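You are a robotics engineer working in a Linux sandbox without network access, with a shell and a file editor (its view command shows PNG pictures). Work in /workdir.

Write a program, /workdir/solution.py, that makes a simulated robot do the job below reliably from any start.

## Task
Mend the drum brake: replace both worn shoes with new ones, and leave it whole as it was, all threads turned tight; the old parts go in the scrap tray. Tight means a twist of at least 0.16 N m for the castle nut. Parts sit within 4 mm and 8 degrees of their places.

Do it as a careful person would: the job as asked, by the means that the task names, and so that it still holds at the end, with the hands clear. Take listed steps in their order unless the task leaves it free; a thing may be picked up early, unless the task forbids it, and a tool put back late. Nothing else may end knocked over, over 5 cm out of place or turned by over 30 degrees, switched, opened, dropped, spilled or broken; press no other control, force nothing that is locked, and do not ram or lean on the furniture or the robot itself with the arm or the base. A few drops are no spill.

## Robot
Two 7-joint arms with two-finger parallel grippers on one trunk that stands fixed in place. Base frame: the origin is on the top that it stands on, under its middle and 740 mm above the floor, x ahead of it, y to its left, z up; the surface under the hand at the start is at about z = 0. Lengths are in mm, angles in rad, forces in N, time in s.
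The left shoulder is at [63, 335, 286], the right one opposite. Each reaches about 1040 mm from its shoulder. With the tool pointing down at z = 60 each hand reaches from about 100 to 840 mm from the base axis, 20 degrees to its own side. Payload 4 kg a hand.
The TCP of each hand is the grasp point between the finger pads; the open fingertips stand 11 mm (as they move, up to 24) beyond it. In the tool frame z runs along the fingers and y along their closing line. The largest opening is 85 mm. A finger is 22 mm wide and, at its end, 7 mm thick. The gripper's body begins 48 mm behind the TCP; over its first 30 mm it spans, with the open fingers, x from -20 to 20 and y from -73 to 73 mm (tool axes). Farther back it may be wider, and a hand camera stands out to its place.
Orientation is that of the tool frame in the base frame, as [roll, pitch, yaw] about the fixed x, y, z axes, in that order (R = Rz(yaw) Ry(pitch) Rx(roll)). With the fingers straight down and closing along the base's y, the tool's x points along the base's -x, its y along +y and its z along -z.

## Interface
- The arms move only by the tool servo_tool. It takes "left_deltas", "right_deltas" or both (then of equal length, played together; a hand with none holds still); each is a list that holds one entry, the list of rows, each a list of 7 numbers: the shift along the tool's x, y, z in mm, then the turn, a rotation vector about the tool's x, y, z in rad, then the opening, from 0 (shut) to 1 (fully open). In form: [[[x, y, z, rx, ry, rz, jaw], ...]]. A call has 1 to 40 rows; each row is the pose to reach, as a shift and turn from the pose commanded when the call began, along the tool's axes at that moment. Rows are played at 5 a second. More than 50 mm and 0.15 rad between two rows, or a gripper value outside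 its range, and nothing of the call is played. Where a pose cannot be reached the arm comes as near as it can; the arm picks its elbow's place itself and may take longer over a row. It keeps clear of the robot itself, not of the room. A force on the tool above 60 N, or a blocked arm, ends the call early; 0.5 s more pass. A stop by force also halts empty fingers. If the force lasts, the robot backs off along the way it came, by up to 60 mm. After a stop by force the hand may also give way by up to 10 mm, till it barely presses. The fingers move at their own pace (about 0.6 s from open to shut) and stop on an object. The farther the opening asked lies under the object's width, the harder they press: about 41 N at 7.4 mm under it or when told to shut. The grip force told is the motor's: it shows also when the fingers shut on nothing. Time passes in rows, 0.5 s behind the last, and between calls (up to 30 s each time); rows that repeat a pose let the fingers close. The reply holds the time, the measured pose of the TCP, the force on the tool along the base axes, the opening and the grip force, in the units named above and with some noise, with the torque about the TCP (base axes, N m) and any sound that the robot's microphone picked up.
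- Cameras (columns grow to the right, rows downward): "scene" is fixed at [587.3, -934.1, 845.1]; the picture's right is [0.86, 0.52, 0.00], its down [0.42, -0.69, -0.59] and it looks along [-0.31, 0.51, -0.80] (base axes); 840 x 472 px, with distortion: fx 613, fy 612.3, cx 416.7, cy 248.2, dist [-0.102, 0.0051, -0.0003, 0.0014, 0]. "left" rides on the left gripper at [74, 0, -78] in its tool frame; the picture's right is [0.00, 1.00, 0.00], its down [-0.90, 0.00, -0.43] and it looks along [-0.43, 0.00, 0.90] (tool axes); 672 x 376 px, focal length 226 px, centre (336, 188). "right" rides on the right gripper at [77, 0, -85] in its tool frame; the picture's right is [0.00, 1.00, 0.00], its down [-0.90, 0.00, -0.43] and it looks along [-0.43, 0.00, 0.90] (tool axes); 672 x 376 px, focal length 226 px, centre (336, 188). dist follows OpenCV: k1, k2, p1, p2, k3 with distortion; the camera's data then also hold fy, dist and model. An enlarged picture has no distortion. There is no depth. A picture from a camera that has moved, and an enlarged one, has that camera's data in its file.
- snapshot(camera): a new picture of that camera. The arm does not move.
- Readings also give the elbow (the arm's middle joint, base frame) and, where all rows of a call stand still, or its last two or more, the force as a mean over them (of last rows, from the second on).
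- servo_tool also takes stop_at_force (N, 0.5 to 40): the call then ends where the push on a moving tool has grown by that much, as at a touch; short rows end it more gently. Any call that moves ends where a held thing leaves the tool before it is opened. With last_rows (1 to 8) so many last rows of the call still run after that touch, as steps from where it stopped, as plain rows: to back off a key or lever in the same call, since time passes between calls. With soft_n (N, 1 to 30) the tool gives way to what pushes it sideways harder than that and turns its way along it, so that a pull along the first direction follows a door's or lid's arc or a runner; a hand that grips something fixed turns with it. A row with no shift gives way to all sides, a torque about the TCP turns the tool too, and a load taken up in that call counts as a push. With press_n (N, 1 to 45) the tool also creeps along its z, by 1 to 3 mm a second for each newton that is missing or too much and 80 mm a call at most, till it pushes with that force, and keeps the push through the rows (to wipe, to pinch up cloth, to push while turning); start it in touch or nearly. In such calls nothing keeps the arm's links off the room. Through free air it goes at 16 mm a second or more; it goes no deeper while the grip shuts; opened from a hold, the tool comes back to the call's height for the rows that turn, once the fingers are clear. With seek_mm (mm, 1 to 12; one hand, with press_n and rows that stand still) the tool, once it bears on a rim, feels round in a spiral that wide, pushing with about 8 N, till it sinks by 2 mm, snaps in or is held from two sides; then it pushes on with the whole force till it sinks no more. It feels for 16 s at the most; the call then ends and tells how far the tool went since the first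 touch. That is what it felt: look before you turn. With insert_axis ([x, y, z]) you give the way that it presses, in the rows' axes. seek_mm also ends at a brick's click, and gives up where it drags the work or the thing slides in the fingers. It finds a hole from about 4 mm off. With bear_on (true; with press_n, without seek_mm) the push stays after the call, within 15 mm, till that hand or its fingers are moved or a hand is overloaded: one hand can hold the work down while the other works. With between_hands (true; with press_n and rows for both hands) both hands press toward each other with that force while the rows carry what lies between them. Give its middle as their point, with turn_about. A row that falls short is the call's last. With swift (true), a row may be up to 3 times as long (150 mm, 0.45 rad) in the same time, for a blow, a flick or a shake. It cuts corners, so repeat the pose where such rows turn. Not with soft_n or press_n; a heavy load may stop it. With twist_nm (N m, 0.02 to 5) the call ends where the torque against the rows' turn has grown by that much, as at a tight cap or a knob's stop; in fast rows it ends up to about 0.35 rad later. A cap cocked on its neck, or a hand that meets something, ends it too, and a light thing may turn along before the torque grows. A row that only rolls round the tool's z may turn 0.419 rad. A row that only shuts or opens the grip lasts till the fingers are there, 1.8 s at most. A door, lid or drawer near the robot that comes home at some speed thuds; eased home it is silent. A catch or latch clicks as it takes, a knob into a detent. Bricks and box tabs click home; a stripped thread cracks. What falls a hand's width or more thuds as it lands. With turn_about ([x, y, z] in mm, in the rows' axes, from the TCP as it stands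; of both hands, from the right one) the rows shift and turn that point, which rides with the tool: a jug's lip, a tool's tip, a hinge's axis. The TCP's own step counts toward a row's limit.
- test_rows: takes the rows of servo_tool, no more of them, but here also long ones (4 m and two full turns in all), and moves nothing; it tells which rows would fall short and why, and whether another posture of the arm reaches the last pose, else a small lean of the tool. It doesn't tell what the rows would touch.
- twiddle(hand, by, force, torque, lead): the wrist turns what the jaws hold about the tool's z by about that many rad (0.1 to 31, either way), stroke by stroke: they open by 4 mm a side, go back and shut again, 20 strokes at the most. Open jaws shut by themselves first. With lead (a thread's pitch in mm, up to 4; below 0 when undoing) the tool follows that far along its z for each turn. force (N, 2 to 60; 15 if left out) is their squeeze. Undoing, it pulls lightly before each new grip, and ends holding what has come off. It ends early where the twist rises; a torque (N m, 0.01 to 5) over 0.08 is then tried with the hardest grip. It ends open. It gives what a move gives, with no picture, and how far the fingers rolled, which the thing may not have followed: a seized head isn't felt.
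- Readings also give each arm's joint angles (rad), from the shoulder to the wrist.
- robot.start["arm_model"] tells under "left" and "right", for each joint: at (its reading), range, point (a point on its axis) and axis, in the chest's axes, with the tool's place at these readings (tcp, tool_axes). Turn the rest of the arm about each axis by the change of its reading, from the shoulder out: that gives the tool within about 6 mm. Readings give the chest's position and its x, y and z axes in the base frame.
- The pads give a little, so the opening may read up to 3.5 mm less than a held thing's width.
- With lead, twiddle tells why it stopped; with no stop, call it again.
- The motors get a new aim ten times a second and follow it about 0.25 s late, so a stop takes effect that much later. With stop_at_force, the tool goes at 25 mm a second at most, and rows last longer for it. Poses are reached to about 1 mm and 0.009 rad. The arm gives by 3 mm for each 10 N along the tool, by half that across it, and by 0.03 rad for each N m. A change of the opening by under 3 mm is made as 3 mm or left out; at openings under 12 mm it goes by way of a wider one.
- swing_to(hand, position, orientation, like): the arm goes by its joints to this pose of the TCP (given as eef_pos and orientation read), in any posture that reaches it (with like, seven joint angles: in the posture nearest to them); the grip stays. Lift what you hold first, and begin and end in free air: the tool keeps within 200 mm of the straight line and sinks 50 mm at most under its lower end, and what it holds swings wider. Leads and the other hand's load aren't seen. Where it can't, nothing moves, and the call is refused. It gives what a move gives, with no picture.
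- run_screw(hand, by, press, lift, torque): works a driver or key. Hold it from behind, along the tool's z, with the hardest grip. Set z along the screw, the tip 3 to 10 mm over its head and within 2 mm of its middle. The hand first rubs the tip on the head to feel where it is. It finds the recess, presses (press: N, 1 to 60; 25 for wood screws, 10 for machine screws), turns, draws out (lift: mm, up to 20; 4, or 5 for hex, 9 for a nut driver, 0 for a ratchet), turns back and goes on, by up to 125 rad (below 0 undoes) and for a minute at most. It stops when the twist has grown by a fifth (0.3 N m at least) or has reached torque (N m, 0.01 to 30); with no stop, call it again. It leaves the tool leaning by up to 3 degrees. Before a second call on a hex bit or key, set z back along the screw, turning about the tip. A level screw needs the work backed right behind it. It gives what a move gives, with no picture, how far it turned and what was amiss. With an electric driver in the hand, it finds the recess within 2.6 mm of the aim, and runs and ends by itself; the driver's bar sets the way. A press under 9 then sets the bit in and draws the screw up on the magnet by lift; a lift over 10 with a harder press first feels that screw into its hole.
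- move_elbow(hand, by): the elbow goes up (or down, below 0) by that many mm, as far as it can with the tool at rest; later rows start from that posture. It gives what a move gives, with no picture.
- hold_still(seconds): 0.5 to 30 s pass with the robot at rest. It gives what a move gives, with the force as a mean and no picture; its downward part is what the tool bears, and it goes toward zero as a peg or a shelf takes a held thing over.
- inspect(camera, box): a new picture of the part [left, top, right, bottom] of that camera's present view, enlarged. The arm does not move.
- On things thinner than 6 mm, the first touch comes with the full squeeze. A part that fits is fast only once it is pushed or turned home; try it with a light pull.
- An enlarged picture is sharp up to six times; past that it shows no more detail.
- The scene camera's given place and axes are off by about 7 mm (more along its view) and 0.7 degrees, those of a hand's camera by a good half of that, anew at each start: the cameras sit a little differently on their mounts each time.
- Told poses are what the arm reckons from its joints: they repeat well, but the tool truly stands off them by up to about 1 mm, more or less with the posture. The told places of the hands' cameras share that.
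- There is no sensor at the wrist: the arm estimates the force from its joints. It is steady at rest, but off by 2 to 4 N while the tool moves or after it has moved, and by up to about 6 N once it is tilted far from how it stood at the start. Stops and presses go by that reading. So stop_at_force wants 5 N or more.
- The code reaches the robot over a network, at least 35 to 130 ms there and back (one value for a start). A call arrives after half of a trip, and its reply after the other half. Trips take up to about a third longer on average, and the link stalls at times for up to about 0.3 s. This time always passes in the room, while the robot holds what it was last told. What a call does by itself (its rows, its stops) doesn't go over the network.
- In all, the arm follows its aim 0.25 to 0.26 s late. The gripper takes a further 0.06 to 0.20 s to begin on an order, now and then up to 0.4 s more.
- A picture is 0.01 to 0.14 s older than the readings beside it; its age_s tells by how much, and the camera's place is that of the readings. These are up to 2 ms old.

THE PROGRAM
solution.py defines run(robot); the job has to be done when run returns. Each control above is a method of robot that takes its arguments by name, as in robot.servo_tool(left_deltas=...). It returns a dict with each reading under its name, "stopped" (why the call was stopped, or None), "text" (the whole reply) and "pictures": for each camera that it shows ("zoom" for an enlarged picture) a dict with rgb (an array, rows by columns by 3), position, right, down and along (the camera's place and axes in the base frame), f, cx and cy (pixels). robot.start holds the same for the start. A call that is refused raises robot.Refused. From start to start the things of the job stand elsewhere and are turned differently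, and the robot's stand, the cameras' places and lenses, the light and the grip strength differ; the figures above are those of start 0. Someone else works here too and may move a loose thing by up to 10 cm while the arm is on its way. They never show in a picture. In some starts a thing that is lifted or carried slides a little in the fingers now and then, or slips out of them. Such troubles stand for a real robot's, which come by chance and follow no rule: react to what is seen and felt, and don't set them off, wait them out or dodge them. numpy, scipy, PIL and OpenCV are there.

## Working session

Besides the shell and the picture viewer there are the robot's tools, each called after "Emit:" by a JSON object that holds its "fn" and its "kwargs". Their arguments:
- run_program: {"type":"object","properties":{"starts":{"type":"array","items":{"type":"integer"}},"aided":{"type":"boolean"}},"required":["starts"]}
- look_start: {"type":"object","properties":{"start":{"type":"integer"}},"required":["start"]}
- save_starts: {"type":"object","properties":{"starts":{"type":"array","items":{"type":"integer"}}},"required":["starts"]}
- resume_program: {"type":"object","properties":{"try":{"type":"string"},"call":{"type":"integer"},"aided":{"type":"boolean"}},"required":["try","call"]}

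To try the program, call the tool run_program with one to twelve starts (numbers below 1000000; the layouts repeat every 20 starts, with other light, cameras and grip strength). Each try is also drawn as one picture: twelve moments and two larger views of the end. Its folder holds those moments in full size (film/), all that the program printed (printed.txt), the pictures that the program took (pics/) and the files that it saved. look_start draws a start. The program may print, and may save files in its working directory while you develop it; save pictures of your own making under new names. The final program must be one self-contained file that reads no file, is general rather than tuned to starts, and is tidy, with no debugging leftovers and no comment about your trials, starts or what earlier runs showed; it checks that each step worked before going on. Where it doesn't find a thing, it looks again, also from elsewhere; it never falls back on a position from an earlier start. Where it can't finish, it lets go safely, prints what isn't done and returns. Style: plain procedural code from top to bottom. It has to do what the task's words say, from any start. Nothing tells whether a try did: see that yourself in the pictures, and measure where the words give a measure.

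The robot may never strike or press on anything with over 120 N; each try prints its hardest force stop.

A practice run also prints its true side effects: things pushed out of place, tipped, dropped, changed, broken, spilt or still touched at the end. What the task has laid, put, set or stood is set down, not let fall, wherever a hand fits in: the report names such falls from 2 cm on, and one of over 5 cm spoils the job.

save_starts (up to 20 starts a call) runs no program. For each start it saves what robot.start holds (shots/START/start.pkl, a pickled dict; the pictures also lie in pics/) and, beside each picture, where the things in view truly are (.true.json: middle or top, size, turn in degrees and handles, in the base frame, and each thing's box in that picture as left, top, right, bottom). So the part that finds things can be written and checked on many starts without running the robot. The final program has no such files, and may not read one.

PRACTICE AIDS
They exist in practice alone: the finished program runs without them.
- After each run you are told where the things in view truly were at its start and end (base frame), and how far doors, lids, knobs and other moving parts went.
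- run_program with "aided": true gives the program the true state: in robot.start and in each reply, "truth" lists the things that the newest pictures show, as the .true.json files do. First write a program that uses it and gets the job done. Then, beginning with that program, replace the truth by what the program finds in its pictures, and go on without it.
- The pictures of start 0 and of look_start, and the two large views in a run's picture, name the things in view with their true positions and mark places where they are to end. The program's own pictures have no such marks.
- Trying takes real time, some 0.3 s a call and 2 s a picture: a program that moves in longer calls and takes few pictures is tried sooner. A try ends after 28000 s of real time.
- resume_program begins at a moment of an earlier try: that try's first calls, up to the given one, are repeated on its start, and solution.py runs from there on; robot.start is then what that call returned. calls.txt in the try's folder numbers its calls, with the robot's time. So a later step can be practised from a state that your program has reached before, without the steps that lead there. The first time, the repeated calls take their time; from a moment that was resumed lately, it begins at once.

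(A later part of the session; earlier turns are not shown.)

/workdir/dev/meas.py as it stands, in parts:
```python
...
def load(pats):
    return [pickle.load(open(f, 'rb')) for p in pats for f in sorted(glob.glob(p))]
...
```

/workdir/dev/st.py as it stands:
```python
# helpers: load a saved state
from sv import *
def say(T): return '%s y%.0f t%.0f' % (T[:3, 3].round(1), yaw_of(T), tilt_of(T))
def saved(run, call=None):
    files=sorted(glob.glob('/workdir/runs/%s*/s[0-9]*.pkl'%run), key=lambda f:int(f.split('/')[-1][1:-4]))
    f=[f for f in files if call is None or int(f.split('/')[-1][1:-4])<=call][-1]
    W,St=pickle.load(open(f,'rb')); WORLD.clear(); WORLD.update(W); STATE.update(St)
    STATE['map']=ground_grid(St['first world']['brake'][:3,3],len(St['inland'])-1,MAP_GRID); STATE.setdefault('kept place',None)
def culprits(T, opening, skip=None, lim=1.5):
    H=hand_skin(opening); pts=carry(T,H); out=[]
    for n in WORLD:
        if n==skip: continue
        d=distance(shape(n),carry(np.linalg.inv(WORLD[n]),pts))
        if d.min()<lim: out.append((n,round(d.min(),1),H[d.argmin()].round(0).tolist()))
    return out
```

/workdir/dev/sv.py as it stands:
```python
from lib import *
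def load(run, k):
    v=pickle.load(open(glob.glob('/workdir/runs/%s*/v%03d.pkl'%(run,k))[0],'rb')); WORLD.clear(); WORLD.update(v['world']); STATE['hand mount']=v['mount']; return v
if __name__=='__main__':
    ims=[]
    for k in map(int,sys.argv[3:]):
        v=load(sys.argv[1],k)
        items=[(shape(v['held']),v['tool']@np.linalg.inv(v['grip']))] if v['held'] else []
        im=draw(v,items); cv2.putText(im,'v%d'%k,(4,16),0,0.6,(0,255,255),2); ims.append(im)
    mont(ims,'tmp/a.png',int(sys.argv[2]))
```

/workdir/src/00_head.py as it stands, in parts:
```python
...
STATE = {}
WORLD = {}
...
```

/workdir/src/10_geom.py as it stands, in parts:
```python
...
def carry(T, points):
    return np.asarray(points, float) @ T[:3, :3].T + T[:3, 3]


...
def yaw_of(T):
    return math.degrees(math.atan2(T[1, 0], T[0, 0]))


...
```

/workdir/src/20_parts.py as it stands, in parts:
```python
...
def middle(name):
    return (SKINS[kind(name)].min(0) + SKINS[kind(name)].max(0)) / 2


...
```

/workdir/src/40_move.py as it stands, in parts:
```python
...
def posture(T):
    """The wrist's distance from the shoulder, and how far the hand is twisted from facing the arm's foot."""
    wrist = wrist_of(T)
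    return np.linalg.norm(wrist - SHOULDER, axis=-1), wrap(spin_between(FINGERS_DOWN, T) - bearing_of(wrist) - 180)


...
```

```bash
cd /workdir && cat > dev/l1.py <<'E'
from st import *
run=sys.argv[1]
for k in map(int,sys.argv[2:]):
    v=load(run,k); STATE['held']=None
    L=[t for t in v['truth'] if 'leaflet' in t['name']]
    print(k, say(v['tool']), 'twist',np.round(posture(v['tool'])), 'leaf model', carry(WORLD['leaflet'],middle('leaflet')).round(), round(yaw_of(WORLD['leaflet'])), [(t['centre'],t['yaw'],t['size']) for t in L], culprits(v['tool'],0,None,30))
E
python3 dev/l1.py 033_start219 43 44 45 46 97 98 99 100 101 102 103 104 105 106 107 108 109; python3 dev/l1.py 033_start204 30 31 32 33; ls runs/033_start219/film; grep -n "" runs/033_start219/log.txt | cut -c1-190 | sed -n 1,140p
```

```text
43 [  99.2 -142.   138.3] y53 t180 twist [252. -26.] leaf model [ 472. -287.  132.] -48 [([473.0, -290.0, 133.0], -49.0, [420.0, 193.0, 265.0])] []
44 [ 344.  -427.1  159.2] y-123 t162 twist [337. -85.] leaf model [ 472. -287.  132.] -48 [([473.0, -290.0, 133.0], -49.0, [420.0, 193.0, 265.0])] []
45 [ 266.4 -286.3  220.3] y-23 t180 twist [323. -34.] leaf model [ 472. -287.  132.] -48 [([475.0, -289.0, 133.0], -49.0, [420.0, 193.0, 265.0])] []
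46 [ 256.5 -231.6  211.4] y-127 t180 twist [ 322. -154.] leaf model [ 472. -287.  132.] -48 [([475.0, -289.0, 133.0], -49.0, [420.0, 193.0, 265.0])] []
97 [ 393.3 -447.6  154.6] y-163 t180 twist [ 395. -143.] leaf model [ 472. -287.  132.] -48 [([475.0, -289.0, 133.0], -49.0, [420.0, 193.0, 265.0])] [('first new shoe', np.float64(18.0), [11.0, -7.0, 24.0])]
98 [ 433.4 -572.5  107.6] y50 t133 twist [667.  68.] leaf model [ 472. -287.  132.] -48 [([475.0, -289.0, 133.0], -49.0, [420.0, 193.0, 265.0])] []
99 [ 379.3 -540.7   80.7] y12 t141 twist [270.  73.] leaf model [ 472. -287.  132.] -48 [([475.0, -289.0, 133.0], -49.0, [420.0, 193.0, 265.0])] []
100 [ 393.3 -531.5  132.4] y51 t180 twist [419.  82.] leaf model [ 472. -287.  132.] -48 [([475.0, -289.0, 133.0], -49.0, [420.0, 193.0, 265.0])] []
101 [ 423.6 -476.4  188. ] y-94 t177 twist [434. -70.] leaf model [ 472. -287.  132.] -48 [([479.0, -305.0, 133.0], -49.0, [420.0, 193.0, 265.0])] []
102 [ 365.7 -491.6  153.3] y-72 t180 twist [386. -44.] leaf model [ 472. -287.  132.] -48 [([479.0, -305.0, 133.0], -49.0, [420.0, 193.0, 265.0])] []
103 [ 397.7 -555.3  152.6] y18 t180 twist [444.  52.] leaf model [ 472. -287.  132.] -48 [([479.0, -305.0, 133.0], -49.0, [420.0, 193.0, 265.0])] []
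104 [ 459.9 -523.6  153.7] y108 t180 twist [478. 134.] leaf model [ 472. -287.  132.] -48 [([479.0, -305.0, 133.0], -49.0, [420.0, 193.0, 265.0])] []
105 [ 426.9 -458.2  188.2] y-90 t180 twist [441. -71.] leaf model [ 472. -287.  132.] -48 [([482.0, -314.0, 133.0], -49.0, [420.0, 193.0, 265.0])] []
106 [ 336.8 -501.1  211.4] y-72 t180 twist [401. -40.] leaf model [ 472. -287.  132.] -48 [([482.0, -314.0, 133.0], -49.0, [420.0, 193.0, 265.0])] []
107 [ 406.5 -584.1  212.1] y18 t180 twist [489.  54.] leaf model [ 472. -287.  132.] -48 [([482.0, -314.0, 133.0], -49.0, [420.0, 193.0, 265.0])] []
108 [ 488.8 -513.4  211.5] y108 t180 twist [522. 131.] leaf model [ 472. -287.  132.] -48 [([482.0, -314.0, 133.0], -49.0, [420.0, 193.0, 265.0])] []
109 [ 432.1 -472.8  177.7] y-90 t180 twist [445. -69.] leaf model [ 472. -287.  132.] -48 [([486.0, -332.0, 133.0], -50.0, [420.0, 193.0, 265.0])] []
30 [ 577.7 -506.8  100.1] y-25 t180 twist [561.  -6.] leaf model [ 518. -264.  132.] -26 [([519.0, -265.0, 133.0], -26.0, [420.0, 193.0, 265.0])] []
31 [ 268.1 -348.1  160.8] y33 t162 twist [336.  26.] leaf model [ 518. -264.  132.] -26 [([519.0, -265.0, 133.0], -26.0, [420.0, 193.0, 265.0])] []
32 [ 232.3 -276.9  269.5] y24 t180 twist [344.   7.] leaf model [ 518. -264.  132.] -26 [([521.0, -263.0, 133.0], -27.0, [420.0, 193.0, 265.0])] []
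33 [ 318.8 -215.3  211.7] y153 t180 twist [368. 129.] leaf model [ 518. -264.  132.] -26 [([521.0, -263.0, 133.0], -27.0, [420.0, 193.0, 265.0])] [('first worn shoe', np.float64(19.4), [1.0, -7.0, 24.0])]
00_0s.png
01_84s.png
02_325s.png
03_509s.png
04_827s.png
05_1296s.png
06_1761s.png
07_2361s.png
08_2768s.png
09_3160s.png
10_3569s.png
11_4010s.png
1: 23   42 calibrate 0.82 [ 296.9 -395.5    0. ] y45.2 t0.0 [-0.6  0.6  1.8]
2: 31   88 survey tray [ 159.4 -139.6    0. ] y135.1 t0.0 first new shoe [ 356.5 -499.    -0. ] y-65.4 t0.0 second new shoe [ 498.  -621.4    0. ] y100.1 t0.0
3: 31   88 plan nut to [ 256.9 -543.5    0.4] y30.0 t0.0 G [-0. -0. 26.] [ 0.  0. -1.]  post [291.   1.] [295. -13.] tight 3.2 2.8 5s
4: 34  102   glance nut True [ 296.9 -396.   107. ] y75.2 t0.0 q 0.93 0.94 0.95 0.94 v13  TRUE d[-0.1 -0.   0.6] y-45.0 t0
5: 38  172     twiddle -31 [296.4, -396.0, 137.2] w 37.1 M [0.11, -0.02, 0.15] None ['fingers rolled: -13.963', 'strokes: 5']
6: 38  172     elbow [189.0, -692.9, 455.0] [ -68.   67. -110.  134.   60.   87.  175.]
7: 39  241     twiddle -31 [296.8, -395.9, 140.3] w 36.0 M [0.03, -0.3, 0.03] None ['fingers rolled: -12.566', 'strokes: 5']
8: 40  308     twiddle -31 [297.2, -396.0, 148.7] w 24.1 M [-0.08, -0.21, -0.15] it has come off its thread and is still held ['fingers rolled: -12.566', 'strokes: 5']
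9: 44  320   take nut True w 24.1 z 166
10: 47  326   grip [ 0.4  0.  -1.6] [0.5 2.2 0.1] q 0.70 0.87 0.87 v14 w 24.1  TRUE d[-0.6  1.4  0.1] y90.0 t1
11: 49  331   bring -0.5 F [-0.1  0.9  0.8]
12: 53  337   glance nut True [ 257.7 -544.2    0.4] y30.0 t0.0 q 0.90 0.90 0.90 0.90 v15  TRUE d[-0.3  0.8  0. ] y90.0 t0
13: 53  337 plan washer to [ 328.9 -615.5    0.1] y0.0 t0.0 G [ 0. -0. 25.] [-0.  0. -1.]  post [288.   1.] [395. -13.] tight 4.1 4.1 4s
14: 55  346   glance washer True [ 296.6 -395.6  101. ] y45.2 t0.0 q 0.88 0.87 0.82 0.82 v16  TRUE d[-0.4  0.4  0.1] y-45.0 t0
15: 60  359   take washer True w 29.6 z 164
16: 63  366   grip [ 1.   0.1 -2.9] [ 0.1  1.2 -0. ] q 0.64 0.95 0.96 v17 w 29.6  TRUE d[-0.4  1.5 -1.4] y-91.0 t0
17: 65  371   bring -1.0 F [-1.4  1.   4.3]
18: 69  377   glance washer True [ 329.6 -615.8    0.1] y0.0 t0.0 q 0.90 0.90 0.90 0.90 v18  TRUE d[-0.4  1.2  0.1] y-91.0 t0
19: 69  377 plan drum to [ 700.9 -519.5   -0.1] y90.0 t0.0 G [-0. -0. 61.] [ 0.  0. -1.]  post [279.  10.] [674.   1.] tight 0.1 0.0 0s
20: 71  383   glance drum True [ 296.8 -395.5   47. ] y99.2 t0.0 q 0.90 0.91 0.90 0.90 v19  TRUE d[-0.2  0.5  0.2] y-45.0 t0
21: 77  398   take drum True w 39.4 z 171
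22: 79  408     elbow [389.2, -489.0, 495.0] [-25.  61. -41.  28.  36.  97.  -8.]
23: 81  411   grip [ 1.   0.1 -3.2] [ 0.2 -0.2  0.3] q 0.31 0.45 0.85 v20 w 39.4  TRUE d[-0.6  0.5  1. ] y-54.0 t0
24: 83  416   bring 1.3 F [-1.8 -0.1 -2.4]
25: 87  422   glance drum True [ 701.1 -520.3   -0.1] y90.5 t0.0 q 0.85 0.83 0.89 0.89 v21  TRUE d[0.1 0.7 0.1] y-54.0 t0
26: 90  430 inside q 0.83 0.77 0.87 0.78 v22 [-0.3, 0.5, 0.1] [0.4, 0.4, 0.2] [-0.2, -0.5, 0.0] [-0.5, -0.4, 0.1]
27: 90  430 plan first spring to [ 424.9 -711.5    5.8] y120.0 t0.0 G [-13.   6.  22.] [ 0.24 -0.25 -0.94]  post [316.   1.] [615. -12.] tight 4.2 1.9 3s
28: 92  438   glance first spring True [ 275.5 -416.6   66. ] y135.2 t0.0 q 0.73 0.73 0.79 0.77 v23  TRUE d[-0.5  0.4  0. ] y-45.0 t0
29: 98  452   take first spring True w 11.9 z 150
30:100  461     elbow [228.0, -643.1, 511.1] [-61.  58. -28.  65.  20.  75. -25.]
31:101  461   grip [ 1.3 -0.4 -1.2] [-0.9  1.   1.2] q 0.24 0.57 0.62 0.66 v24 w 11.9  TRUE d[-0.9  1.9 -0.9] y-59.0 t6
32:103  467   bring -1.1 F [-1.2 -0.7  0.4]
33:107  473   glance first spring True [ 424.9 -713.2    5.8] y119.7 t0.0 q 0.84 0.84 0.84 0.84 v25  TRUE d[-0.1  0.8 -0.2] y-60.0 t0
34:107  473 plan second spring to [ 472.9 -507.5    5.8] y-30.0 t0.0 G [15.  6. 22.] [-0.24 -0.25 -0.94]  post [394. -39.] [540.  -6.] tight 3.7 1.9 3s
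35:110  484   glance second spring True [ 317.6 -374.4   66. ] y-44.6 t0.0 q 0.69 0.69 0.81 0.79 v26  TRUE d[-0.4  0.6  0. ] y-45.0 t0
36:116  498   take second spring True w 11.9 z 150
37:119  505   grip [ 1.1 -0.  -1.1] [-1.9  1.3 -0.8] q 0.36 0.53 0.58 0.63 v27 w 11.9  TRUE d[-1.9  1.6 -0.4] y-32.0 t11
38:122  510   bring 20.7 F [-0.7 -0.3  0.4]
39:122  510 replan [ 580.9 -543.5    5.8] y-30.0 t0.0
40:123  515     elbow [364.0, -546.9, 479.9] [-34.  63. -32.  55.  28.  81. -22.]
41:124  515   grip [ 0.6  0.3 -0.1] [-3.7  4.   0.2] q 0.28 0.47 0.64 0.78 v28 w 11.9  TRUE d[-0.7  0.9 -0.5] y-30.0 t6
42:126  520   bring -0.2 F [-1.3 -0.1  0.4]
43:130  527   glance second spring True [ 581.3 -544.     5.8] y-29.9 t0.0 q 0.85 0.85 0.85 0.85 v29  TRUE d[-0.7  0.  -0.2] y-30.0 t0
44:130  527 plan first worn shoe to [ 215.  -195.2    4.4] y135.1 t0.0 G [ 54. -19.  35.] [ 0.06  0.3  -0.95]  post [307.  26.] [321. -15.] tight 2.1 0.0 1s
45:133  535   glance first worn shoe True [ 297.5 -395.6   45. ] y135.5 t0.0 q 0.83 0.83 0.85 0.85 v30  TRUE d[-0.4  0.  -0.3] y135.0 t0
46:138  547   take first worn shoe True w 9.9 z 110
47:139  549     !  ['right hand out of reach, approached as far as the arm can: row 1'] [272.1, -344.9, 109.6]
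48:140  552   DROP first worn shoe ('after', 122.45868493332522) [ 289.2 -300.5   92.2] y135.3 t0.3 rel [-32. 119. 106.]
49:143  557   glance first worn shoe False [ 289.  -300.2   91.6] y135.3 t0.1 q 0.15 0.15 0.15 0.16 v31  TRUE d[ 3.2  6.5 77.3] y-148.0 t90
50:152  577     fits [ 273.2 -293.2   60.5] y-152.6 t89.5 0.98 | [ 269.  -283.    65.8] y-79.0 t95.2 0.61 | [ 178.3 -290.9   60.6] y-148.0 t85.2 0.51 |
51:152  577     fits [ 273.2 -293.2   60.5] y-152.6 t89.5 0.99 | [ 144.4 -235.   104.1] y-75.0 t106.3 0.68 | [ 281.2 -378.9   33.1] y83.1 t176.1 0.66 |
52:152  577     places [[263.0, -283.0, 27.0], [158.0, -241.0, 71.0], [286.0, -345.0, 21.0]] 86s
53:153  609     !  ['right hand out of reach, approached as far as the arm can: row 1'] [219.8, -215.4, 211.4]
54:161  625     fits [ 272.6 -292.9   61.9] y-149.0 t89.9 0.71 | [ 272.6 -292.9   61.9] y-149.0 t89.9 0.71 | [ 272.6 -292.9   61.9] y-149.0 t89.9 0.71 |
55:161  625     identify [ 272.6 -292.9   62.4] y-149.0 t89.9 q 0.71 v36 80s
56:161  625   examine first worn shoe True  TRUE d[-0.7 -0.2  1. ] y-148.0 t90
57:161  625   HUNT first worn shoe [ 265. -277.  105.] True [ 272.6 -292.9   62.4] y-149.0 t89.9 .16 0.18 0.07 0.07 v39 166s  TRUE d[-0.7 -0.2  1. ] y-148.0 t90
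58:162  625   ** hunt first worn shoe v32 OK [263.0, -283.0, 28.0] -148.0 90
59:162  625 plan first worn shoe NONE 282 0s
60:162  625 plan first worn shoe to [ 129.  -124.8   66.8] y-126.8 t91.0 G [10. 44. 11.] [0.97 0.26 0.  ] mk post [283.  15.] [295. -23.] tight 0.5 0.0 0s
61:165  663   glance first worn shoe True [ 272.7 -292.3   62.4] y-149.1 t89.9 q 0.77 0.77 0.78 0.77 v40  TRUE d[-0.6  0.5  1. ] y-148.0 t90
62:170  676   take first worn shoe True w 22.1 z 96
63:173  682   glance tray True [ 161.1 -136.6   -0. ] y135.1 t0.0 q 0.68 0.60 0.65 0.66 v41  TRUE d[ 2.1  1.4 -0.8] y-45.0 t0
64:175  686   grip [-1.1  0.6  0.5] [ 0.1 -0.   0.2] q 0.77 0.78 0.77 v42 w 22.1  TRUE d[0.9 0.8 0.9] y-125.0 t91
65:177  690   bring -0.9 F [-2.3 -2.5  3.3]
66:181  697   glance first worn shoe True [ 128.7 -128.    66.8] y-128.8 t91.0 q 0.74 0.74 0.83 0.81 v43  TRUE d[ 0.8 -0.2  1.1] y-137.0 t90
67:181  697 plan second worn shoe to [ 216.8 -192.1    4.4] y135.1 t0.0 G [57.  5. 35.] [-0.06  0.3  -0.95]  post [305. -84.] [307.   0.] tight 1.7 0.0 2s
68:184  708   glance second worn shoe True [ 296.3 -395.7   45. ] y-44.6 t0.0 q 0.84 0.83 0.84 0.85 v44  TRUE d[ 0.1 -0.4 -0.3] y-45.0 t0
69:189  720   take second worn shoe True w 9.9 z 109
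70:191  725   DROP second worn shoe ('after', 89.81240350041735) [ 272.  -323.   101.1] y48.7 t0.2 rel [ -3.  98. 115.]
71:194  730   glance second worn shoe False [ 271.8 -322.7  100.9] y48.5 t0.1 q 0.10 0.12 0.14 0.14 v45  TRUE d[-59.8  18.4  86.5] y130.0 t90
72:203  749     fits [ 382.2 -312.5   61.5] y-90.2 t79.4 0.63 | [ 249.4 -255.5   40.2] y86.5 t154.2 0.50 | [ 396.6 -333.3   66.2] y4.3 t108.8 0.00 |
73:203  749     fits [ 293.6 -379.1   34. ] y131.1 t167.4 0.71 | [ 288.  -382.1   35.3] y106.1 t169.0 0.71 | [ 293.7 -374.6   22.4] y100.4 t152.7 0.68 |
74:203  749     places [[271.0, -351.0, 27.0], [287.0, -339.0, 26.0], [188.0, -324.0, 41.0]] 114s
75:211  796     fits [ 289.1 -388.4   32.6] y106.2 t172.9 0.52 | [ 288.9 -386.2   31.9] y106.4 t176.8 0.25 | [ 289.4 -381.4   10.9] y139.0 t6.9 0.23 |
76:211  796     identify [ 289.1 -388.4   34.4] y106.2 t172.9 q 0.52 v50 57s
77:211  796   examine second worn shoe True  TRUE d[-73.7 -38.8  -3.9] y130.0 t90
78:211  796   HUNT second worn shoe [ 294. -298.  114.] True [ 289.1 -388.4   34.4] y106.2 t172.9 .16 0.20 0.13 0.13 v53 172s  TRUE d[-73.7 -38.8  -3.9] y130.0 t90
79:212  796   ** hunt second worn shoe v46 WRONG [354.0, -316.0, 28.0] 130.0 90
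80:220  843     fits [ 345.2 -327.3   61.3] y130.3 t90.0 0.66 | [ 343.5 -324.    66.7] y-39.1 t89.7 0.38 | [ 371.  -313.9   63.3] y-157.2 t84.9 0.28 |
81:220  843     identify [ 345.2 -327.3   62.3] y130.3 t90.0 q 0.66 v54 75s
82:220  843   ** repaired [ 345.2 -327.3   62.3] y130.3 t90.0 q 0.66  TRUE d[-0.7  0.3  0.9] y130.0 t90
83:220  843 plan second worn shoe NONE 282 0s
84:220  843 plan second worn shoe to [ 194.5 -185.4   66.8] y-126.8 t91.0 G [10. 44. 11.] [0.97 0.26 0.  ] mk post [345. -43.] [277.  -5.] tight 0.6 0.2 1s
85:221  876     !  ['right hand out of reach, approached as far as the arm can: row 1'] [403.2, -306.4, 154.8]
86:224  884   glance second worn shoe True [ 345.7 -327.7   62.3] y130.3 t90.0 q 0.76 0.77 0.77 0.75 v58  TRUE d[-0.3 -0.1  0.9] y130.0 t90
87:229  897   take second worn shoe True w 22.1 z 104
88:232  903   glance tray True [ 160.  -136.3   -0. ] y135.2 t0.0 q 0.65 0.68 0.63 0.55 v59  TRUE d[ 1.   1.7 -0.8] y-45.0 t0
89:234  906   grip [-1.1  0.3  0.4] [ 0.  -0.   0.1] q 0.75 0.79 0.80 v60 w 22.1  TRUE d[0.4 0.7 1. ] y-124.0 t91
90:236  911   bring -0.7 F [-0.3  0.1 -2.3]
91:240  917   glance second worn shoe True [ 194.3 -187.7   66.8] y-128.2 t91.0 q 0.71 0.71 0.80 0.80 v61  TRUE d[ 0.4 -0.   1.1] y-136.0 t90
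92:240  917 plan first new shoe to [ 296.7 -396.1   45. ] y135.3 t0.0 G [57.  3. 35.] [-0.08  0.4  -0.91]  post [370. -90.] [284.  41.] tight 1.8 0.2 1s
93:243  927   glance first new shoe False [ 356.5 -499.    -0. ] y-65.4 t0.0 q 0.07 0.08 0.09 0.10 v62  TRUE d[-65.6  -3.6  -0.3] y-58.0 t0
94:245  930   glance first new shoe False [ 356.5 -499.    -0. ] y-65.4 t0.0 q 0.04 0.05 0.05 0.04 v63  TRUE d[-65.6  -3.6  -0.3] y-58.0 t0
95:253  948     fits [ 388.2 -514.9  -13.2] y-149.2 t106.9 0.18 | [ 401.1 -500.     2.5] y-127.5 t144.2 0.16 | [ 405.  -496.5   18.7] y-133.2 t165.8 0.16 |
96:253  948     identify [ 388.2 -514.9  -10.2] y-149.2 t106.9 q 0.18 v64 77s
97:253  948   examine first new shoe False  TRUE d[-65.6  -3.6  -0.3] y-58.0 t0
98:261  994     fits [ 418.5 -496.7    0.2] y-58.0 t0.3 1.30 | [ 418.7 -496.7   17.1] y-60.2 t173.8 0.99 | [ 418.8 -496.8   28.4] y-80.1 t172.9 0.95 |
99:261  994     fits [ 418.5 -496.7    0.2] y-58.0 t0.3 1.29 | [ 418.4 -496.7    0.7] y-58.1 t0.3 1.24 | [ 418.5 -496.7    0.2] y-58.0 t0.3 1.22 |
100:261  994     places [[436.0, -525.0, 14.0], [424.0, -528.0, 11.0], [428.0, -526.0, 22.0]] 99s
101:269 1041     fits [ 418.3 -497.    -0.2] y-58.1 t0.7 0.87 | [ 418.3 -497.    -0.2] y-58.1 t0.7 0.87 | [ 418.3 -497.    -0.2] y-58.1 t0.7 0.87 |
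102:269 1041     identify [ 418.1 -496.9    0.5] y-58.2 t0.0 q 0.87 v72 82s
103:269 1041   examine first new shoe True  TRUE d[-0.2  0.5  0.2] y-58.0 t0
104:269 1041   HUNT first new shoe [ 370. -530.   14.] True [ 418.1 -496.9    0.5] y-58.2 t0.0 .20 0.20 0.86 0.86 v75 181s  TRUE d[-0.2  0.5  0.2] y-58.0 t0
105:270 1041   ** hunt first new shoe v68 OK [436.0, -526.0, 14.0] -58.0 0
106:270 1041 plan first new shoe to [ 296.7 -396.1   45. ] y135.3 t0.0 G [57.  3. 35.] [-0.08  0.4  -0.91]  post [426. -91.] [284.  41.] tight 1.8 0.2 1s
107:271 1074     !  ['right hand out of reach, approached as far as the arm can: row 1'] [483.7, -541.4, 140.9]
108:274 1084   glance first new shoe True [ 418.  -497.2    0.5] y-58.0 t0.0 q 0.87 0.88 0.91 0.90 v76  TRUE d[-0.3  0.2  0.2] y-58.0 t0
109:279 1096   take first new shoe True w 10.5 z 75
110:281 1102   DROP first new shoe ('within', 87.55269403811678) [ 309.7 -483.3  106.4] y58.0 t0.2 rel [ 31. -59. 120.]
111:282 1104   bring inf F [-3.2  0.2  0.2]
112:284 1107   glance first new shoe False [ 309.5 -484.1  106.3] y57.9 t0.2 q 0.11 0.12 0.13 0.10 v77  TRUE d[-49.6  39.4  92.1] y-60.0 t90
113:293 1127     fits [ 364.6 -500.4   60.9] y-83.4 t87.9 0.63 | [ 363.9 -519.6   60.4] y-11.4 t79.1 0.59 | [ 388.4 -374.3   60.5] y134.7 t89.6 0.58 |
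114:293 1127     fits [ 361.9 -348.    60.5] y34.4 t118.7 0.70 | [ 353.1 -335.8   75.1] y-20.4 t111.9 0.67 | [ 458.8 -359.2   69. ] y-145.8 t152.2 0.64 |
115:293 1127     places [[366.0, -347.0, 24.0], [364.0, -352.0, 44.0], [431.0, -383.0, 69.0]] 102s
116:301 1174     fits [ 352.5 -334.     0.7] y-63.9 t77.4 0.26 | [ 373.3 -325.2    6.6] y-72.9 t102.0 0.23 | [ 360.9 -366.1   51. ] y99.9 t69.7 0.23 |
117:301 1174     identify [ 352.5 -334.     3.7] y-63.9 t77.4 q 0.26 v82 68s
118:301 1174   examine first new shoe False  TRUE d[-49.6  39.4  92.1] y-60.0 t90
119:309 1220     fits [ 375.1 -326.2   22.8] y-73.6 t105.5 0.28 | [ 351.7 -339.1   15.8] y-71.1 t78.6 0.26 | [ 367.5 -353.4    4.3] y4.2 t80.7 0.25 |
120:309 1220     identify [ 375.1 -326.2   25.6] y-73.6 t105.5 q 0.28 v86 71s
121:309 1220   examine first new shoe False  TRUE d[-49.6  39.4  92.1] y-60.0 t90
122:317 1266     fits [ 468.4 -357.1   52.6] y-153.9 t125.7 0.30 | [ 467.  -362.3   44.8] y-173.9 t114.1 0.29 | [ 441.4 -357.    30.4] y-102.3 t104.8 0.28 |
123:317 1266     identify [ 468.4 -357.1   55.6] y-153.9 t125.7 q 0.30 v90 76s
124:317 1266   examine first new shoe False  TRUE d[-49.6  39.4  92.1] y-60.0 t90
125:317 1266   HUNT first new shoe [ 327. -456.  120.] False [ 309.5 -484.1  106.3] y57.9 t0.2 .18 0.19 0.16 0.16 v93 318s  TRUE d[-49.6  39.4  92.1] y-60.0 t90
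126:318 1266   ** hunt first new shoe v78 MISSED [377.0, -495.0, 28.0] -60.0 90
127:319 1298     !  ['right hand out of reach, approached as far as the arm can: row 1'] [481.3, -383.5, 196.2]
128:327 1315     fits [ 364.1 -500.8   61.9] y-65.0 t90.2 0.71 | [ 364.  -500.7   62. ] y-64.8 t90.2 0.70 | [ 364.  -500.7   62. ] y-64.9 t90.2 0.70 |
129:327 1315     identify [ 364.1 -500.8   62.7] y-65.0 t90.2 q 0.71 v94 83s
130:327 1315   ** repaired [ 364.1 -500.8   62.7] y-65.0 t90.2 q 0.71  TRUE d[-0.6 -0.1  1. ] y-60.0 t90
131:327 1315 plan first new shoe NONE 1 0s
132:327 1315 plan first new shoe NONE 60 0s
133:327 1315 plan first new shoe to [ 380.5 -491.6   22.2] y-32.1 t21.5 G [ 20. -48.  12.] [ 0.66  0.56 -0.5 ] mk post [619.  67.] [268.  73.] tight 2.9 0.0 2s
134:329 1354     elbow [380.0, -548.9, 449.0] [-34.  67. -17.  50.  20. 112.  60.]
135:330 1354   glance first new shoe True [ 365.4 -500.7   62.7] y-64.7 t90.2 q 0.71 0.71 0.84 0.84 v98  TRUE d[0.7 0.1 1. ] y-60.0 t90
136:335 1367   take first new shoe True w 26.9 z 84
137:337 1372   grip [ 0.8 -0.3 -1.8] [-2.2  0.8  2.1] q 0.68 0.70 0.88 v99 w 26.5  TRUE d[-0.3  0.4  0.7] y-29.0 t23
138:339 1376     elbow [15.0, -681.1, 514.2] [-96.  58. -49. 142.  -5. -22.  83.]
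139:339 1376   bring -1.7 F [-0.1 -0.2  0.7]
140:342 1384     !  ['right hand out of reach, approached as far as the arm can: row 1'] [341.1, -542.4, 86.2]
```

```bash
cd /workdir && grep -n "" runs/033_start219/log.txt | grep -v fits | cut -c1-170 | sed -n 117,190p; for d in runs/033_*; do echo $d $(grep -c "out of reach" $d/log.txt) $(grep "out of reach" $d/log.txt | grep -vc "row 1'") ; done
```

```text
134:329 1354     elbow [380.0, -548.9, 449.0] [-34.  67. -17.  50.  20. 112.  60.]
135:330 1354   glance first new shoe True [ 365.4 -500.7   62.7] y-64.7 t90.2 q 0.71 0.71 0.84 0.84 v98  TRUE d[0.7 0.1 1. ] y-60.0 t90
136:335 1367   take first new shoe True w 26.9 z 84
137:337 1372   grip [ 0.8 -0.3 -1.8] [-2.2  0.8  2.1] q 0.68 0.70 0.88 v99 w 26.5  TRUE d[-0.3  0.4  0.7] y-29.0 t23
138:339 1376     elbow [15.0, -681.1, 514.2] [-96.  58. -49. 142.  -5. -22.  83.]
139:339 1376   bring -1.7 F [-0.1 -0.2  0.7]
140:342 1384     !  ['right hand out of reach, approached as far as the arm can: row 1'] [341.1, -542.4, 86.2]
141:344 1388   glance first new shoe False [ 380.5 -491.6   22.2] y-32.1 t21.5 q 0.19 0.17 0.24 0.24 v100  TRUE d[13.9 -3.5 12.4] y-34.0 t0
142:346 1396     ! stopped in row 3 (right hand): the arm was blocked (forearm on something outside); the com ['right hand out of reach, approached as far as the arm can:
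143:347 1397     !  ['right hand out of reach, approached as far as the arm can: row 3 (row 3: joint 6, 7 at its end (1 is at the shoulder); short by 15.0 mm and 0.0 rad)
144:348 1398     !  ['right hand out of reach, approached as far as the arm can: row 4 (row 4: joint 6, 7 at its end (1 is at the shoulder); short by 19.0 mm and 0.122 ra
145:348 1398     elbow [453.0, -199.9, 360.1] [  20.   79.  124.  111.  112. -118. -175.]
146:350 1399     !  ['right hand out of reach, approached as far as the arm can: row 1', 'hardest press of base, trunk or arm so far: 57 N'] [423.7, -476.5, 188.3]
147:351 1402     !  ['hardest press of base, trunk or arm so far: 57 N'] [365.7, -491.6, 153.3]
148:353 1404     !  ['right hand out of reach, approached as far as the arm can: row 1', 'hardest press of base, trunk or arm so far: 57 N'] [365.7, -491.6, 153.3]
149:354 1409     !  ['hardest press of base, trunk or arm so far: 57 N'] [397.7, -555.3, 152.6]
150:356 1411     !  ['right hand out of reach, approached as far as the arm can: row 1', 'hardest press of base, trunk or arm so far: 57 N'] [397.1, -554.6, 152.4]
151:357 1415     !  ['hardest press of base, trunk or arm so far: 57 N'] [459.9, -523.6, 153.7]
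152:357 1415     elbow [265.0, -363.9, 651.9] [ -8.  29.  26. 101. 164. -53. -31.]
154:358 1415     identify [ 370.9 -486.    30.6] y-19.2 t175.9 q 0.47 v101 74s
155:358 1415   examine first new shoe False  TRUE d[13.9 -3.5 12.4] y-34.0 t0
156:359 1450     !  ['hardest press of base, trunk or arm so far: 57 N'] [440.9, -478.4, 153.4]
157:360 1453     !  ['right hand out of reach, approached as far as the arm can: row 9 (row 9: joint 6, 7 at its end (1 is at the shoulder); short by 3.0 mm and 0.14 rad)
158:361 1454     !  ['right hand out of reach, approached as far as the arm can: row 3 (row 3: joint 6, 7 at its end (1 is at the shoulder); short by 8.0 mm and 0.0 rad)'
159:362 1455     !  ['right hand out of reach, approached as far as the arm can: row 4 (row 4: joint 6, 7 at its end (1 is at the shoulder); short by 3.0 mm and 0.122 rad
160:364 1456     !  ['right hand out of reach, approached as far as the arm can: row 1', 'hardest press of base, trunk or arm so far: 57 N'] [427.0, -458.2, 188.3]
161:365 1459     !  ['hardest press of base, trunk or arm so far: 57 N'] [336.8, -501.1, 211.4]
162:367 1461     !  ['right hand out of reach, approached as far as the arm can: row 1', 'hardest press of base, trunk or arm so far: 57 N'] [336.6, -500.8, 211.4]
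163:367 1461     elbow [264.0, -217.9, 636.9] [  32.   33.   94.  117.  145.  -69. -175.]
164:368 1466     !  ['hardest press of base, trunk or arm so far: 57 N'] [406.5, -584.1, 212.1]
165:370 1468     !  ['right hand out of reach, approached as far as the arm can: row 1', 'hardest press of base, trunk or arm so far: 57 N'] [406.4, -584.1, 212.2]
166:371 1472     !  ['hardest press of base, trunk or arm so far: 57 N'] [488.8, -513.4, 211.5]
169:372 1472     places [[399.0, -504.0, 15.0], [408.0, -518.0, 22.0], [402.0, -506.0, 32.0]] 101s
170:373 1507     !  ['hardest press of base, trunk or arm so far: 57 N'] [453.1, -484.9, 142.3]
171:374 1510     !  ['right hand out of reach, approached as far as the arm can: row 9 (row 9: joint 6, 7 at its end (1 is at the shoulder); short by 2.0 mm and 0.14 rad)
172:375 1511     !  ['right hand out of reach, approached as far as the arm can: row 3 (row 3: joint 6, 7 at its end (1 is at the shoulder); short by 8.0 mm and 0.0 rad)'
173:376 1512     !  ['right hand out of reach, approached as far as the arm can: row 4 (row 4: joint 6, 7 at its end (1 is at the shoulder); short by 19.0 mm and 0.122 ra
174:376 1512     elbow [453.2, -193.1, 347.0] [  21.   81.  123.  109.  111. -118. -175.]
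175:378 1513     !  ['right hand out of reach, approached as far as the arm can: row 1', 'hardest press of base, trunk or arm so far: 57 N'] [432.2, -472.8, 177.8]
176:379 1516     !  ['hardest press of base, trunk or arm so far: 57 N'] [352.4, -487.5, 141.5]
177:381 1518     !  ['right hand out of reach, approached as far as the arm can: row 1', 'hardest press of base, trunk or arm so far: 57 N'] [352.1, -487.6, 141.3]
178:382 1523     !  ['hardest press of base, trunk or arm so far: 57 N'] [383.4, -551.7, 141.7]
179:384 1525     !  ['right hand out of reach, approached as far as the arm can: row 1', 'hardest press of base, trunk or arm so far: 57 N'] [383.4, -551.6, 142.1]
180:385 1529     !  ['hardest press of base, trunk or arm so far: 57 N'] [446.7, -520.4, 142.7]
181:385 1529     elbow [263.0, -362.0, 652.9] [ -7.  29.  27. 105. 163. -50. -30.]
183:386 1529     identify [ 371.1 -485.3    0.4] y-33.4 t0.0 q 0.57 v109 76s
184:386 1529   examine first new shoe True  TRUE d[0.1 0.1 0.1] y-34.0 t0
185:386 1529   HUNT first new shoe [ 413. -508.   26.] True [ 371.1 -485.3    0.4] y-33.4 t0.0 19 0.20 0.54 0.55 v112 178s  TRUE d[0.1 0.1 0.1] y-34.0 t0
186:387 1529   ** hunt first new shoe v105 OK [399.0, -504.0, 14.0] -34.0 0
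187:387 1529 plan first new shoe to [ 296.7 -396.1   45. ] y135.3 t0.0 G [57.  3. 35.] [-0.08  0.4  -0.91]  post [437. -68.] [284.  41.] tight 1.8 0.2 1s
188:388 1566     !  ['hardest press of base, trunk or arm so far: 57 N'] [429.8, -518.9, 115.8]
189:389 1568     !  ['right hand out of reach, approached as far as the arm can: row 10 (row 10: joint 6, 7 at its end (1 is at the shoulder); short by 1.0 mm and 0.07 ra
190:390 1569     !  ['right hand out of reach, approached as far as the arm can: row 2 (row 2: joint 6, 7 at its end (1 is at the shoulder); short by 15.0 mm and 0.0 rad)
191:391 1570     !  ['right hand out of reach, approached as far as the arm can: row 4 (row 4: joint 6, 7 at its end (1 is at the shoulder); short by 12.0 mm and 0.087 ra
192:392 1570   glance first new shoe True [ 371.2 -485.5    0.4] y-33.6 t0.0 q 0.85 0.85 0.87 0.88 v113  TRUE d[ 0.2 -0.1  0.1] y-34.0 t0
193:393 1572     !  ['right hand out of reach, approached as far as the arm can: row 1', 'hardest press of base, trunk or arm so far: 57 N'] [416.4, -517.5, 127.7]
194:394 1575     !  ['hardest press of base, trunk or arm so far: 57 N'] [396.4, -474.7, 120.5]
195:394 1575     elbow [426.9, -162.9, 406.1] [  26.   73.  107.  119.  113.  -96. -168.]
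196:395 1575   glance first new shoe True [ 370.9 -485.3    0.4] y-33.9 t0.0 q 0.85 0.85 0.94 0.94 v114  TRUE d[-0.2 -0.1  0.1] y-34.0 t0
197:395 1575 plan first new shoe to [ 296.7 -396.1   45. ] y135.3 t0.0 G [56. -9. 35.] [ 0.    0.41 -0.91]  post [412. -77.] [309.  32.] tight 1.8 0.2 1s
198:396 1578     !  ['right hand out of reach, approached as far as the arm can: row 1', 'hardest press of base, trunk or arm so far: 57 N'] [395.8, -474.0, 120.1]
199:397 1580     !  ['right hand out of reach, approached as far as the arm can: row 6 (row 6: joint 6, 7 at its end (1 is at the shoulder); short by 4.0 mm and 0.052 rad
200:398 1581     !  ['right hand out of reach, approached as far as the arm can: row 3 (row 3: joint 6, 7 at its end (1 is at the shoulder); short by 15.0 mm and 0.0 rad)
201:399 1582     !  ['right hand out of reach, approached as far as the arm can: row 4 (row 4: joint 6, 7 at its end (1 is at the shoulder); short by 19.0 mm and 0.105 ra
202:400 1582   glance first new shoe True [ 371.2 -485.4    0.4] y-33.7 t0.0 q 0.87 0.87 0.91 0.91 v115  TRUE d[ 0.1 -0.1  0.1] y-34.0 t0
203:401 1584     !  ['right hand out of reach, approached as far as the arm can: row 1', 'hardest press of base, trunk or arm so far: 57 N'] [399.8, -499.2, 142.1]
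204:402 1586     !  ['hardest press of base, trunk or arm so far: 57 N'] [401.1, -474.2, 120.4]
205:403 1586   glance first new shoe True [ 371.  -485.     0.4] y-33.8 t0.0 q 0.87 0.87 0.92 0.92 v116  TRUE d[-0.1  0.2  0.1] y-34.0 t0
206:403 1586 plan first new shoe to [ 296.7 -396.1   45. ] y135.3 t0.0 G [56. -7. 35.] [ 0.    0.31 -0.95]  post [408. -82.] [287.  35.] tight 1.7 2.0 1s
207:404 1589     !  ['right hand out of reach, approached as far as the arm can: row 1', 'hardest press of base, trunk or arm so far: 57 N'] [401.1, -474.2, 120.5]
208:404 1589     elbow [445.8, -173.2, 347.8] [  24.   81.  114.  118.  110. -106. -175.]
209:405 1590     ! stopped in row 6 (right hand): the arm was blocked (forearm on something outside); the com ['right hand out of reach, approached as far as the arm can:
210:406 1592     !  ['right hand out of reach, approached as far as the arm can: row 4 (row 4: joint 6, 7 at its end (1 is at the shoulder); short by 15.0 mm and 0.0 rad)
211:407 1593     !  ['right hand out of reach, approached as far as the arm can: row 4 (row 4: joint 6, 7 at its end (1 is at the shoulder); short by 20.0 mm and 0.122 ra
runs/033_start201 9 0
runs/033_start204 14 0
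runs/033_start205 19 6
runs/033_start208 110 49
runs/033_start211 14 0
runs/033_start215 36 9
runs/033_start217 7 0
runs/033_start219 237 122
```

```bash
cd /workdir && for s in 208 215 205; do echo == $s; grep "elbow\|at its end\|blocked\|stopped in" runs/033_start$s/log.txt | sed "s/right hand out of reach, approached as far as the arm can//; s/(1 is at the shoulder)//" | cut -c1-150 | head -32; done; grep -l "hardest press" runs/*/log.txt
```

```text
== 208
 40  313     elbow [146.1, -681.0, 503.0] [ -74.   60. -102.  127.   60.   81.  170.]
100  461     elbow [396.0, -491.0, 480.9] [-25.  63. -12.  50.   7.  82. -13.]
257 1005     elbow [409.9, -425.1, 498.1] [-14.  60. -23.  59.  31. 100.   0.]
301 1197     elbow [420.9, -245.0, 484.9] [14. 61. 39. 61. -5. 88.  1.]
304 1202     !  [': row 4 (row 4: joint 6 at its end ; short by 6.0 mm and 0.017 rad)'] [558.7, -462.2, 100.6]
306 1204     !  [': row 1 (row 1: joint 6 at its end ; short by 6.0 mm and 0.0 rad)'] [559.6, -461.5, 103.2]
311 1222     !  [': row 1 (row 1: joint 6 at its end ; short by 8.0 mm and 0.035 rad)'] [555.3, -446.4, 120.0]
311 1222     elbow [460.9, -343.0, 414.0] [ -1.  72.  25.  32.  -7. 117. -28.]
313 1223     !  [': row 1 (row 1: joint 6 at its end ; short by 5.0 mm and 0.0 rad)'] [557.1, -446.2, 122.5]
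320 1247     elbow [431.0, -313.1, 483.0] [  4.  62.  18.  67.   6.  82. -32.]
332 1279     !  [': row 19 (row 19: joint 6, 7 at its end ; short by 4.0 mm and 0.157 rad)'] [510.3, -527.3, 136.4]
332 1279     elbow [284.0, -686.0, 294.1] [ -56.   90. -118.   90.  -91. -117.  175.]
333 1280     !  [': row 4 (row 4: joint 6, 7 at its end ; short by 8.0 mm and 0.0 rad)'] [509.2, -524.5, 188.5]
334 1282     !  [': row 4 (row 4: joint 6, 7 at its end ; short by 19.0 mm and 0.14 rad)'] [508.8, -524.3, 186.5]
342 1294     elbow [194.1, -465.1, 661.1] [ -43.   27.  -24.  104. -166.  -52.  123.]
346 1336     !  [': row 8 (row 8: joint 6, 7 at its end ; short by 4.0 mm and 0.175 rad)'] [540.9, -520.9, 157.9]
347 1337     !  [': row 3 (row 3: joint 6, 7 at its end ; short by 8.0 mm and 0.0 rad)'] [539.9, -518.9, 193.8]
348 1338     !  [': row 4 (row 4: joint 6, 7 at its end ; short by 3.0 mm and 0.122 rad)'] [539.6, -517.9, 193.5]
351 1341     !  [': row 7 (row 7: joint 6, 7 at its end ; short by 10.0 mm and 0.0 rad)'] [505.5, -569.7, 192.4]
351 1341     elbow [258.1, -695.9, 351.0] [ -60.   82. -117.   84.  -95. -117.  175.]
352 1342     !  [': row 2 (row 2: joint 6, 7 at its end ; short by 8.0 mm and 0.0 rad)'] [505.0, -568.2, 214.5]
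353 1344     !  [': row 5 (row 5: joint 6, 7 at its end ; short by 17.0 mm and 0.017 rad)'] [495.6, -579.7, 211.4]
361 1392     elbow [227.2, -589.0, 571.8] [ -56.   48.  -61.   94. -135.  -66.  137.]
362 1395     !  [': row 8 (row 8: joint 6, 7 at its end ; short by 2.0 mm and 0.087 rad)'] [507.0, -513.5, 139.1]
363 1396     !  [': row 4 (row 4: joint 6, 7 at its end ; short by 8.0 mm and 0.017 rad)'] [506.5, -511.9, 190.6]
364 1398     !  [': row 4 (row 4: joint 6, 7 at its end ; short by 19.0 mm and 0.122 rad)'] [505.6, -510.5, 188.7]
370 1408     elbow [153.9, -639.9, 555.0] [ -71.   51.  -78.  108. -125.  -70.   83.]
379 1459     elbow [222.3, -674.1, 466.9] [ -63.   65.  -54.   85. -150.  -63.  103.]
389 1481     !  [': row 14 (row 14: joint 6, 7 at its end ; short by 4.0 mm and 0.07 rad)'] [435.1, -489.4, 192.9]
389 1481     elbow [255.3, -696.9, 352.9] [ -60.   82. -120.  103. -106. -118.  175.]
390 1482     !  [': row 2 (row 2: joint 6, 7 at its end ; short by 8.0 mm and 0.0 rad)'] [434.2, -487.3, 214.6]
391 1483     !  [': row 4 (row 4: joint 6, 7 at its end ; short by 6.0 mm and 0.122 rad)'] [433.8, -486.2, 214.2]
== 215
 38  174     elbow [190.0, -689.0, 463.9] [ -68.   66. -110.  135.   60.   86.  175.]
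370 1378     elbow [292.9, -596.0, 514.1] [-48.  58. -21.  72.   0.  86. -17.]
374 1387     ! stopped in row 8 (right hand): the held thing left the tool; the commanded pose is now the [] [424.6, -498.1, 60.2]
400 1513     elbow [293.9, -595.0, 514.0] [-48.  57. -17.  81.  -5.  74. -18.]
463 1826     elbow [427.2, -325.0, 492.1] [  2.  61.   9.  59.  18.  96. -19.]
474 1849     elbow [240.9, -571.9, 578.9] [-52.  46.   4. 133.  70. -45.  -4.]
479 1863     !  [': row 20 (row 20: joint 6, 7 at its end ; short by 2.0 mm and 0.052 rad)'] [488.6, -536.7, 129.5]
480 1865     !  [': row 5 (row 5: joint 6, 7 at its end ; short by 15.0 mm and 0.0 rad)'] [486.6, -536.6, 186.6]
481 1866     !  [': row 4 (row 4: joint 6, 7 at its end ; short by 19.0 mm and 0.122 rad)'] [486.0, -536.6, 184.9]
483 1867     elbow [468.0, -255.1, 355.0] [  12.   80.  119.   93.  103. -117. -176.]
492 1918     elbow [432.0, -336.9, 483.0] [   0.   61.   60.   70.  141.  -94. -146.]
501 1937     elbow [436.3, -343.1, 474.0] [  -1.   63.   61.   81.  133.  -92. -160.]
508 1948     !  [': row 6 (row 6: joint 6, 7 at its end ; short by 6.0 mm and 0.14 rad)'] [336.4, -397.6, 193.3]
509 1950     !  [': row 2 (row 2: joint 6, 7 at its end ; short by 15.0 mm and 0.0 rad)'] [335.0, -398.8, 208.7]
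510 1951     !  [': row 4 (row 4: joint 6, 7 at its end ; short by 6.0 mm and 0.122 rad)'] [334.0, -398.8, 208.4]
510 1951     elbow [419.1, -131.0, 378.0] [  31.   77.  137.  124.  131. -117. -175.]
520 2000     elbow [294.9, -191.0, 605.9] [  33.   39.   76.  116.  136.  -61. -134.]
521 2003     !  [': row 10 (row 10: joint 6, 7 at its end ; short by 2.0 mm and 0.105 rad)'] [417.9, -435.4, 140.8]
522 2005     !  [': row 4 (row 4: joint 6, 7 at its end ; short by 15.0 mm and 0.0 rad)'] [415.9, -437.0, 184.2]
523 2006     !  [': row 4 (row 4: joint 6, 7 at its end ; short by 19.0 mm and 0.122 rad)'] [414.7, -437.2, 182.6]
529 2016     elbow [283.8, -307.0, 641.0] [  8.  32.  56. 113. 147. -53. -94.]
538 2071     elbow [433.0, -188.3, 419.1] [  22.   71.   67.   73.  147.  -96. -138.]
547 2092     elbow [318.0, -260.9, 611.2] [  16.   39.   33.  125.  102.    7. -143.]
562 2158     elbow [452.0, -322.0, 438.9] [  2.  68.  37.  42. -13. 108. -32.]
== 205
 38  178     elbow [186.9, -692.8, 458.0] [ -69.   67. -110.  135.   60.   86.  175.]
416 1725     !  [': row 15 (row 15: joint 6 at its end ; short by 1.0 mm and 0.052 rad)'] [470.8, -601.9, 82.6]
416 1725     elbow [426.0, -510.1, 390.0] [ -25.   75.   16.   32.   -5.  118. -105.]
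417 1726     !  [': row 1 (row 1: joint 6 at its end ; short by 4.0 mm and 0.017 rad)'] [471.6, -601.6, 93.2]
418 1727     !  [': row 4 (row 4: joint 6 at its end ; short by 9.0 mm and 0.087 rad)'] [471.1, -601.5, 91.2]
422 1746     !  [': row 10 (row 10: joint 6 at its end ; short by 8.0 mm and 0.07 rad)'] [470.5, -598.7, 85.7]
423 1747     !  [': row 1 (row 1: joint 6 at its end ; short by 6.0 mm and 0.017 rad)'] [471.2, -598.5, 94.1]
424 1748     !  [': row 4 (row 4: joint 6 at its end ; short by 11.0 mm and 0.07 rad)'] [471.1, -598.6, 94.1]
428 1769     elbow [125.9, -683.0, 505.1] [-78.  59. -51.  80.  17.  75.   8.]
437 1793     elbow [-94.1, -648.9, 512.9] [-114.   58.  -64.  138.  -60.  -11.  127.]
runs/023_start44/log.txt
runs/033_start219/log.txt
```

```bash
cd /workdir && python3 - <<'E'
import pickle,glob,numpy as np
np.set_printoptions(suppress=True,precision=3)
f=sorted(glob.glob('shots/*/start.pkl'))[0]
s=pickle.load(open(f,'rb'))
m=s['arm_model']['right']
print(f, m.keys() if hasattr(m,'keys') else m)
print(m)
print(s['right_joint angles'], s['right_eef_pos'], s['right_elbow'])
E
ls dev
```

```text
shots/0/start.pkl dict_keys(['at', 'range', 'point', 'axis', 'slides', 'tcp', 'tool_axes'])
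{'at': [0.44401, 0.2159, 1.0732, 1.48388, -0.18954, 1.55317, -2.51938], 'range': [[-3.05433, 3.05433], [-2.19911, 2.19911], [-3.05433, 3.05433], [0.03491, 2.53073], [-3.05433, 3.05433], [-2.04204, 2.04204], [-3.05433, 3.05433]], 'point': [[60.0, -330.0, -128.3], [62.3, -334.9, 0.0], [105.7, -321.3, 205.5], [150.1, -296.8, 409.8], [323.0, -413.2, 405.1], [409.1, -474.8, 403.3], [409.3, -474.7, 235.8]], 'axis': [[0.0, 0.0, 1.0], [-0.4296, 0.903, 0.0], [-0.1934, -0.092, -0.9768], [0.57, 0.7998, -0.1882], [-0.8123, 0.583, 0.0171], [0.5831, 0.8124, 0.0001], [-0.0005, 0.0002, 1.0]], 'slides': [False, False, False, False, False, False, False], 'tcp': [409.4, -474.8, 93.8], 'tool_axes': [[-1.0, 0.0003, -0.0005], [0.0003, 1.0, -0.0002], [0.0005, -0.0002, -1.0]]}
[0.443, 0.216, 1.073, 1.484, -0.19, 1.553, -2.52] [409.3, -474.8, 379.6] [150.1, -297.1, 696.1]
base.py
brief.sh
drop.py
drop2.py
e1.py
e10.py
e11.py
e12.py
e2.py
e3.py
e4.py
e5.py
e6.py
e7.py
e8.py
e9.py
ed.py
f1.py
f2.py
f3.py
f4.py
f5.py
freefit.py
g1.py
g2.py
g3.py
g4.py
gl.py
gview.py
h1.py
h2.py
h3.py
h4.py
h5.py
h6.py
h7.py
hb.py
hv.py
l1.py
la.py
lf.py
lf2.py
lf3.py
lf4.py
lib.py
m1.py
m2.py
m3.py
m4.py
m5.py
m6.py
m7.py
meas.py
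mkexp.py
mkres.py
mv.py
ortho.py
p1.py
p2.py
p3.py
p4.py
pk.py
r1.py
r10.py
r2.py
r3.py
r4.py
r5.py
r6.py
r7.py
r8.py
r9.py
st.py
sv.py
t1.py
t2.py
t3.py
t4.py
t5.py
t6.py
t7.py
t8.py
t9.py
tb.py
trace.py
u1.py
u2.py
u3.py
u4.py
u5.py
u6.py
w1.py
x1.py
x2.py
x3.py
x4.py
y1.py
y2.py
y3.py
y4.py
y5.py
y6.py
```

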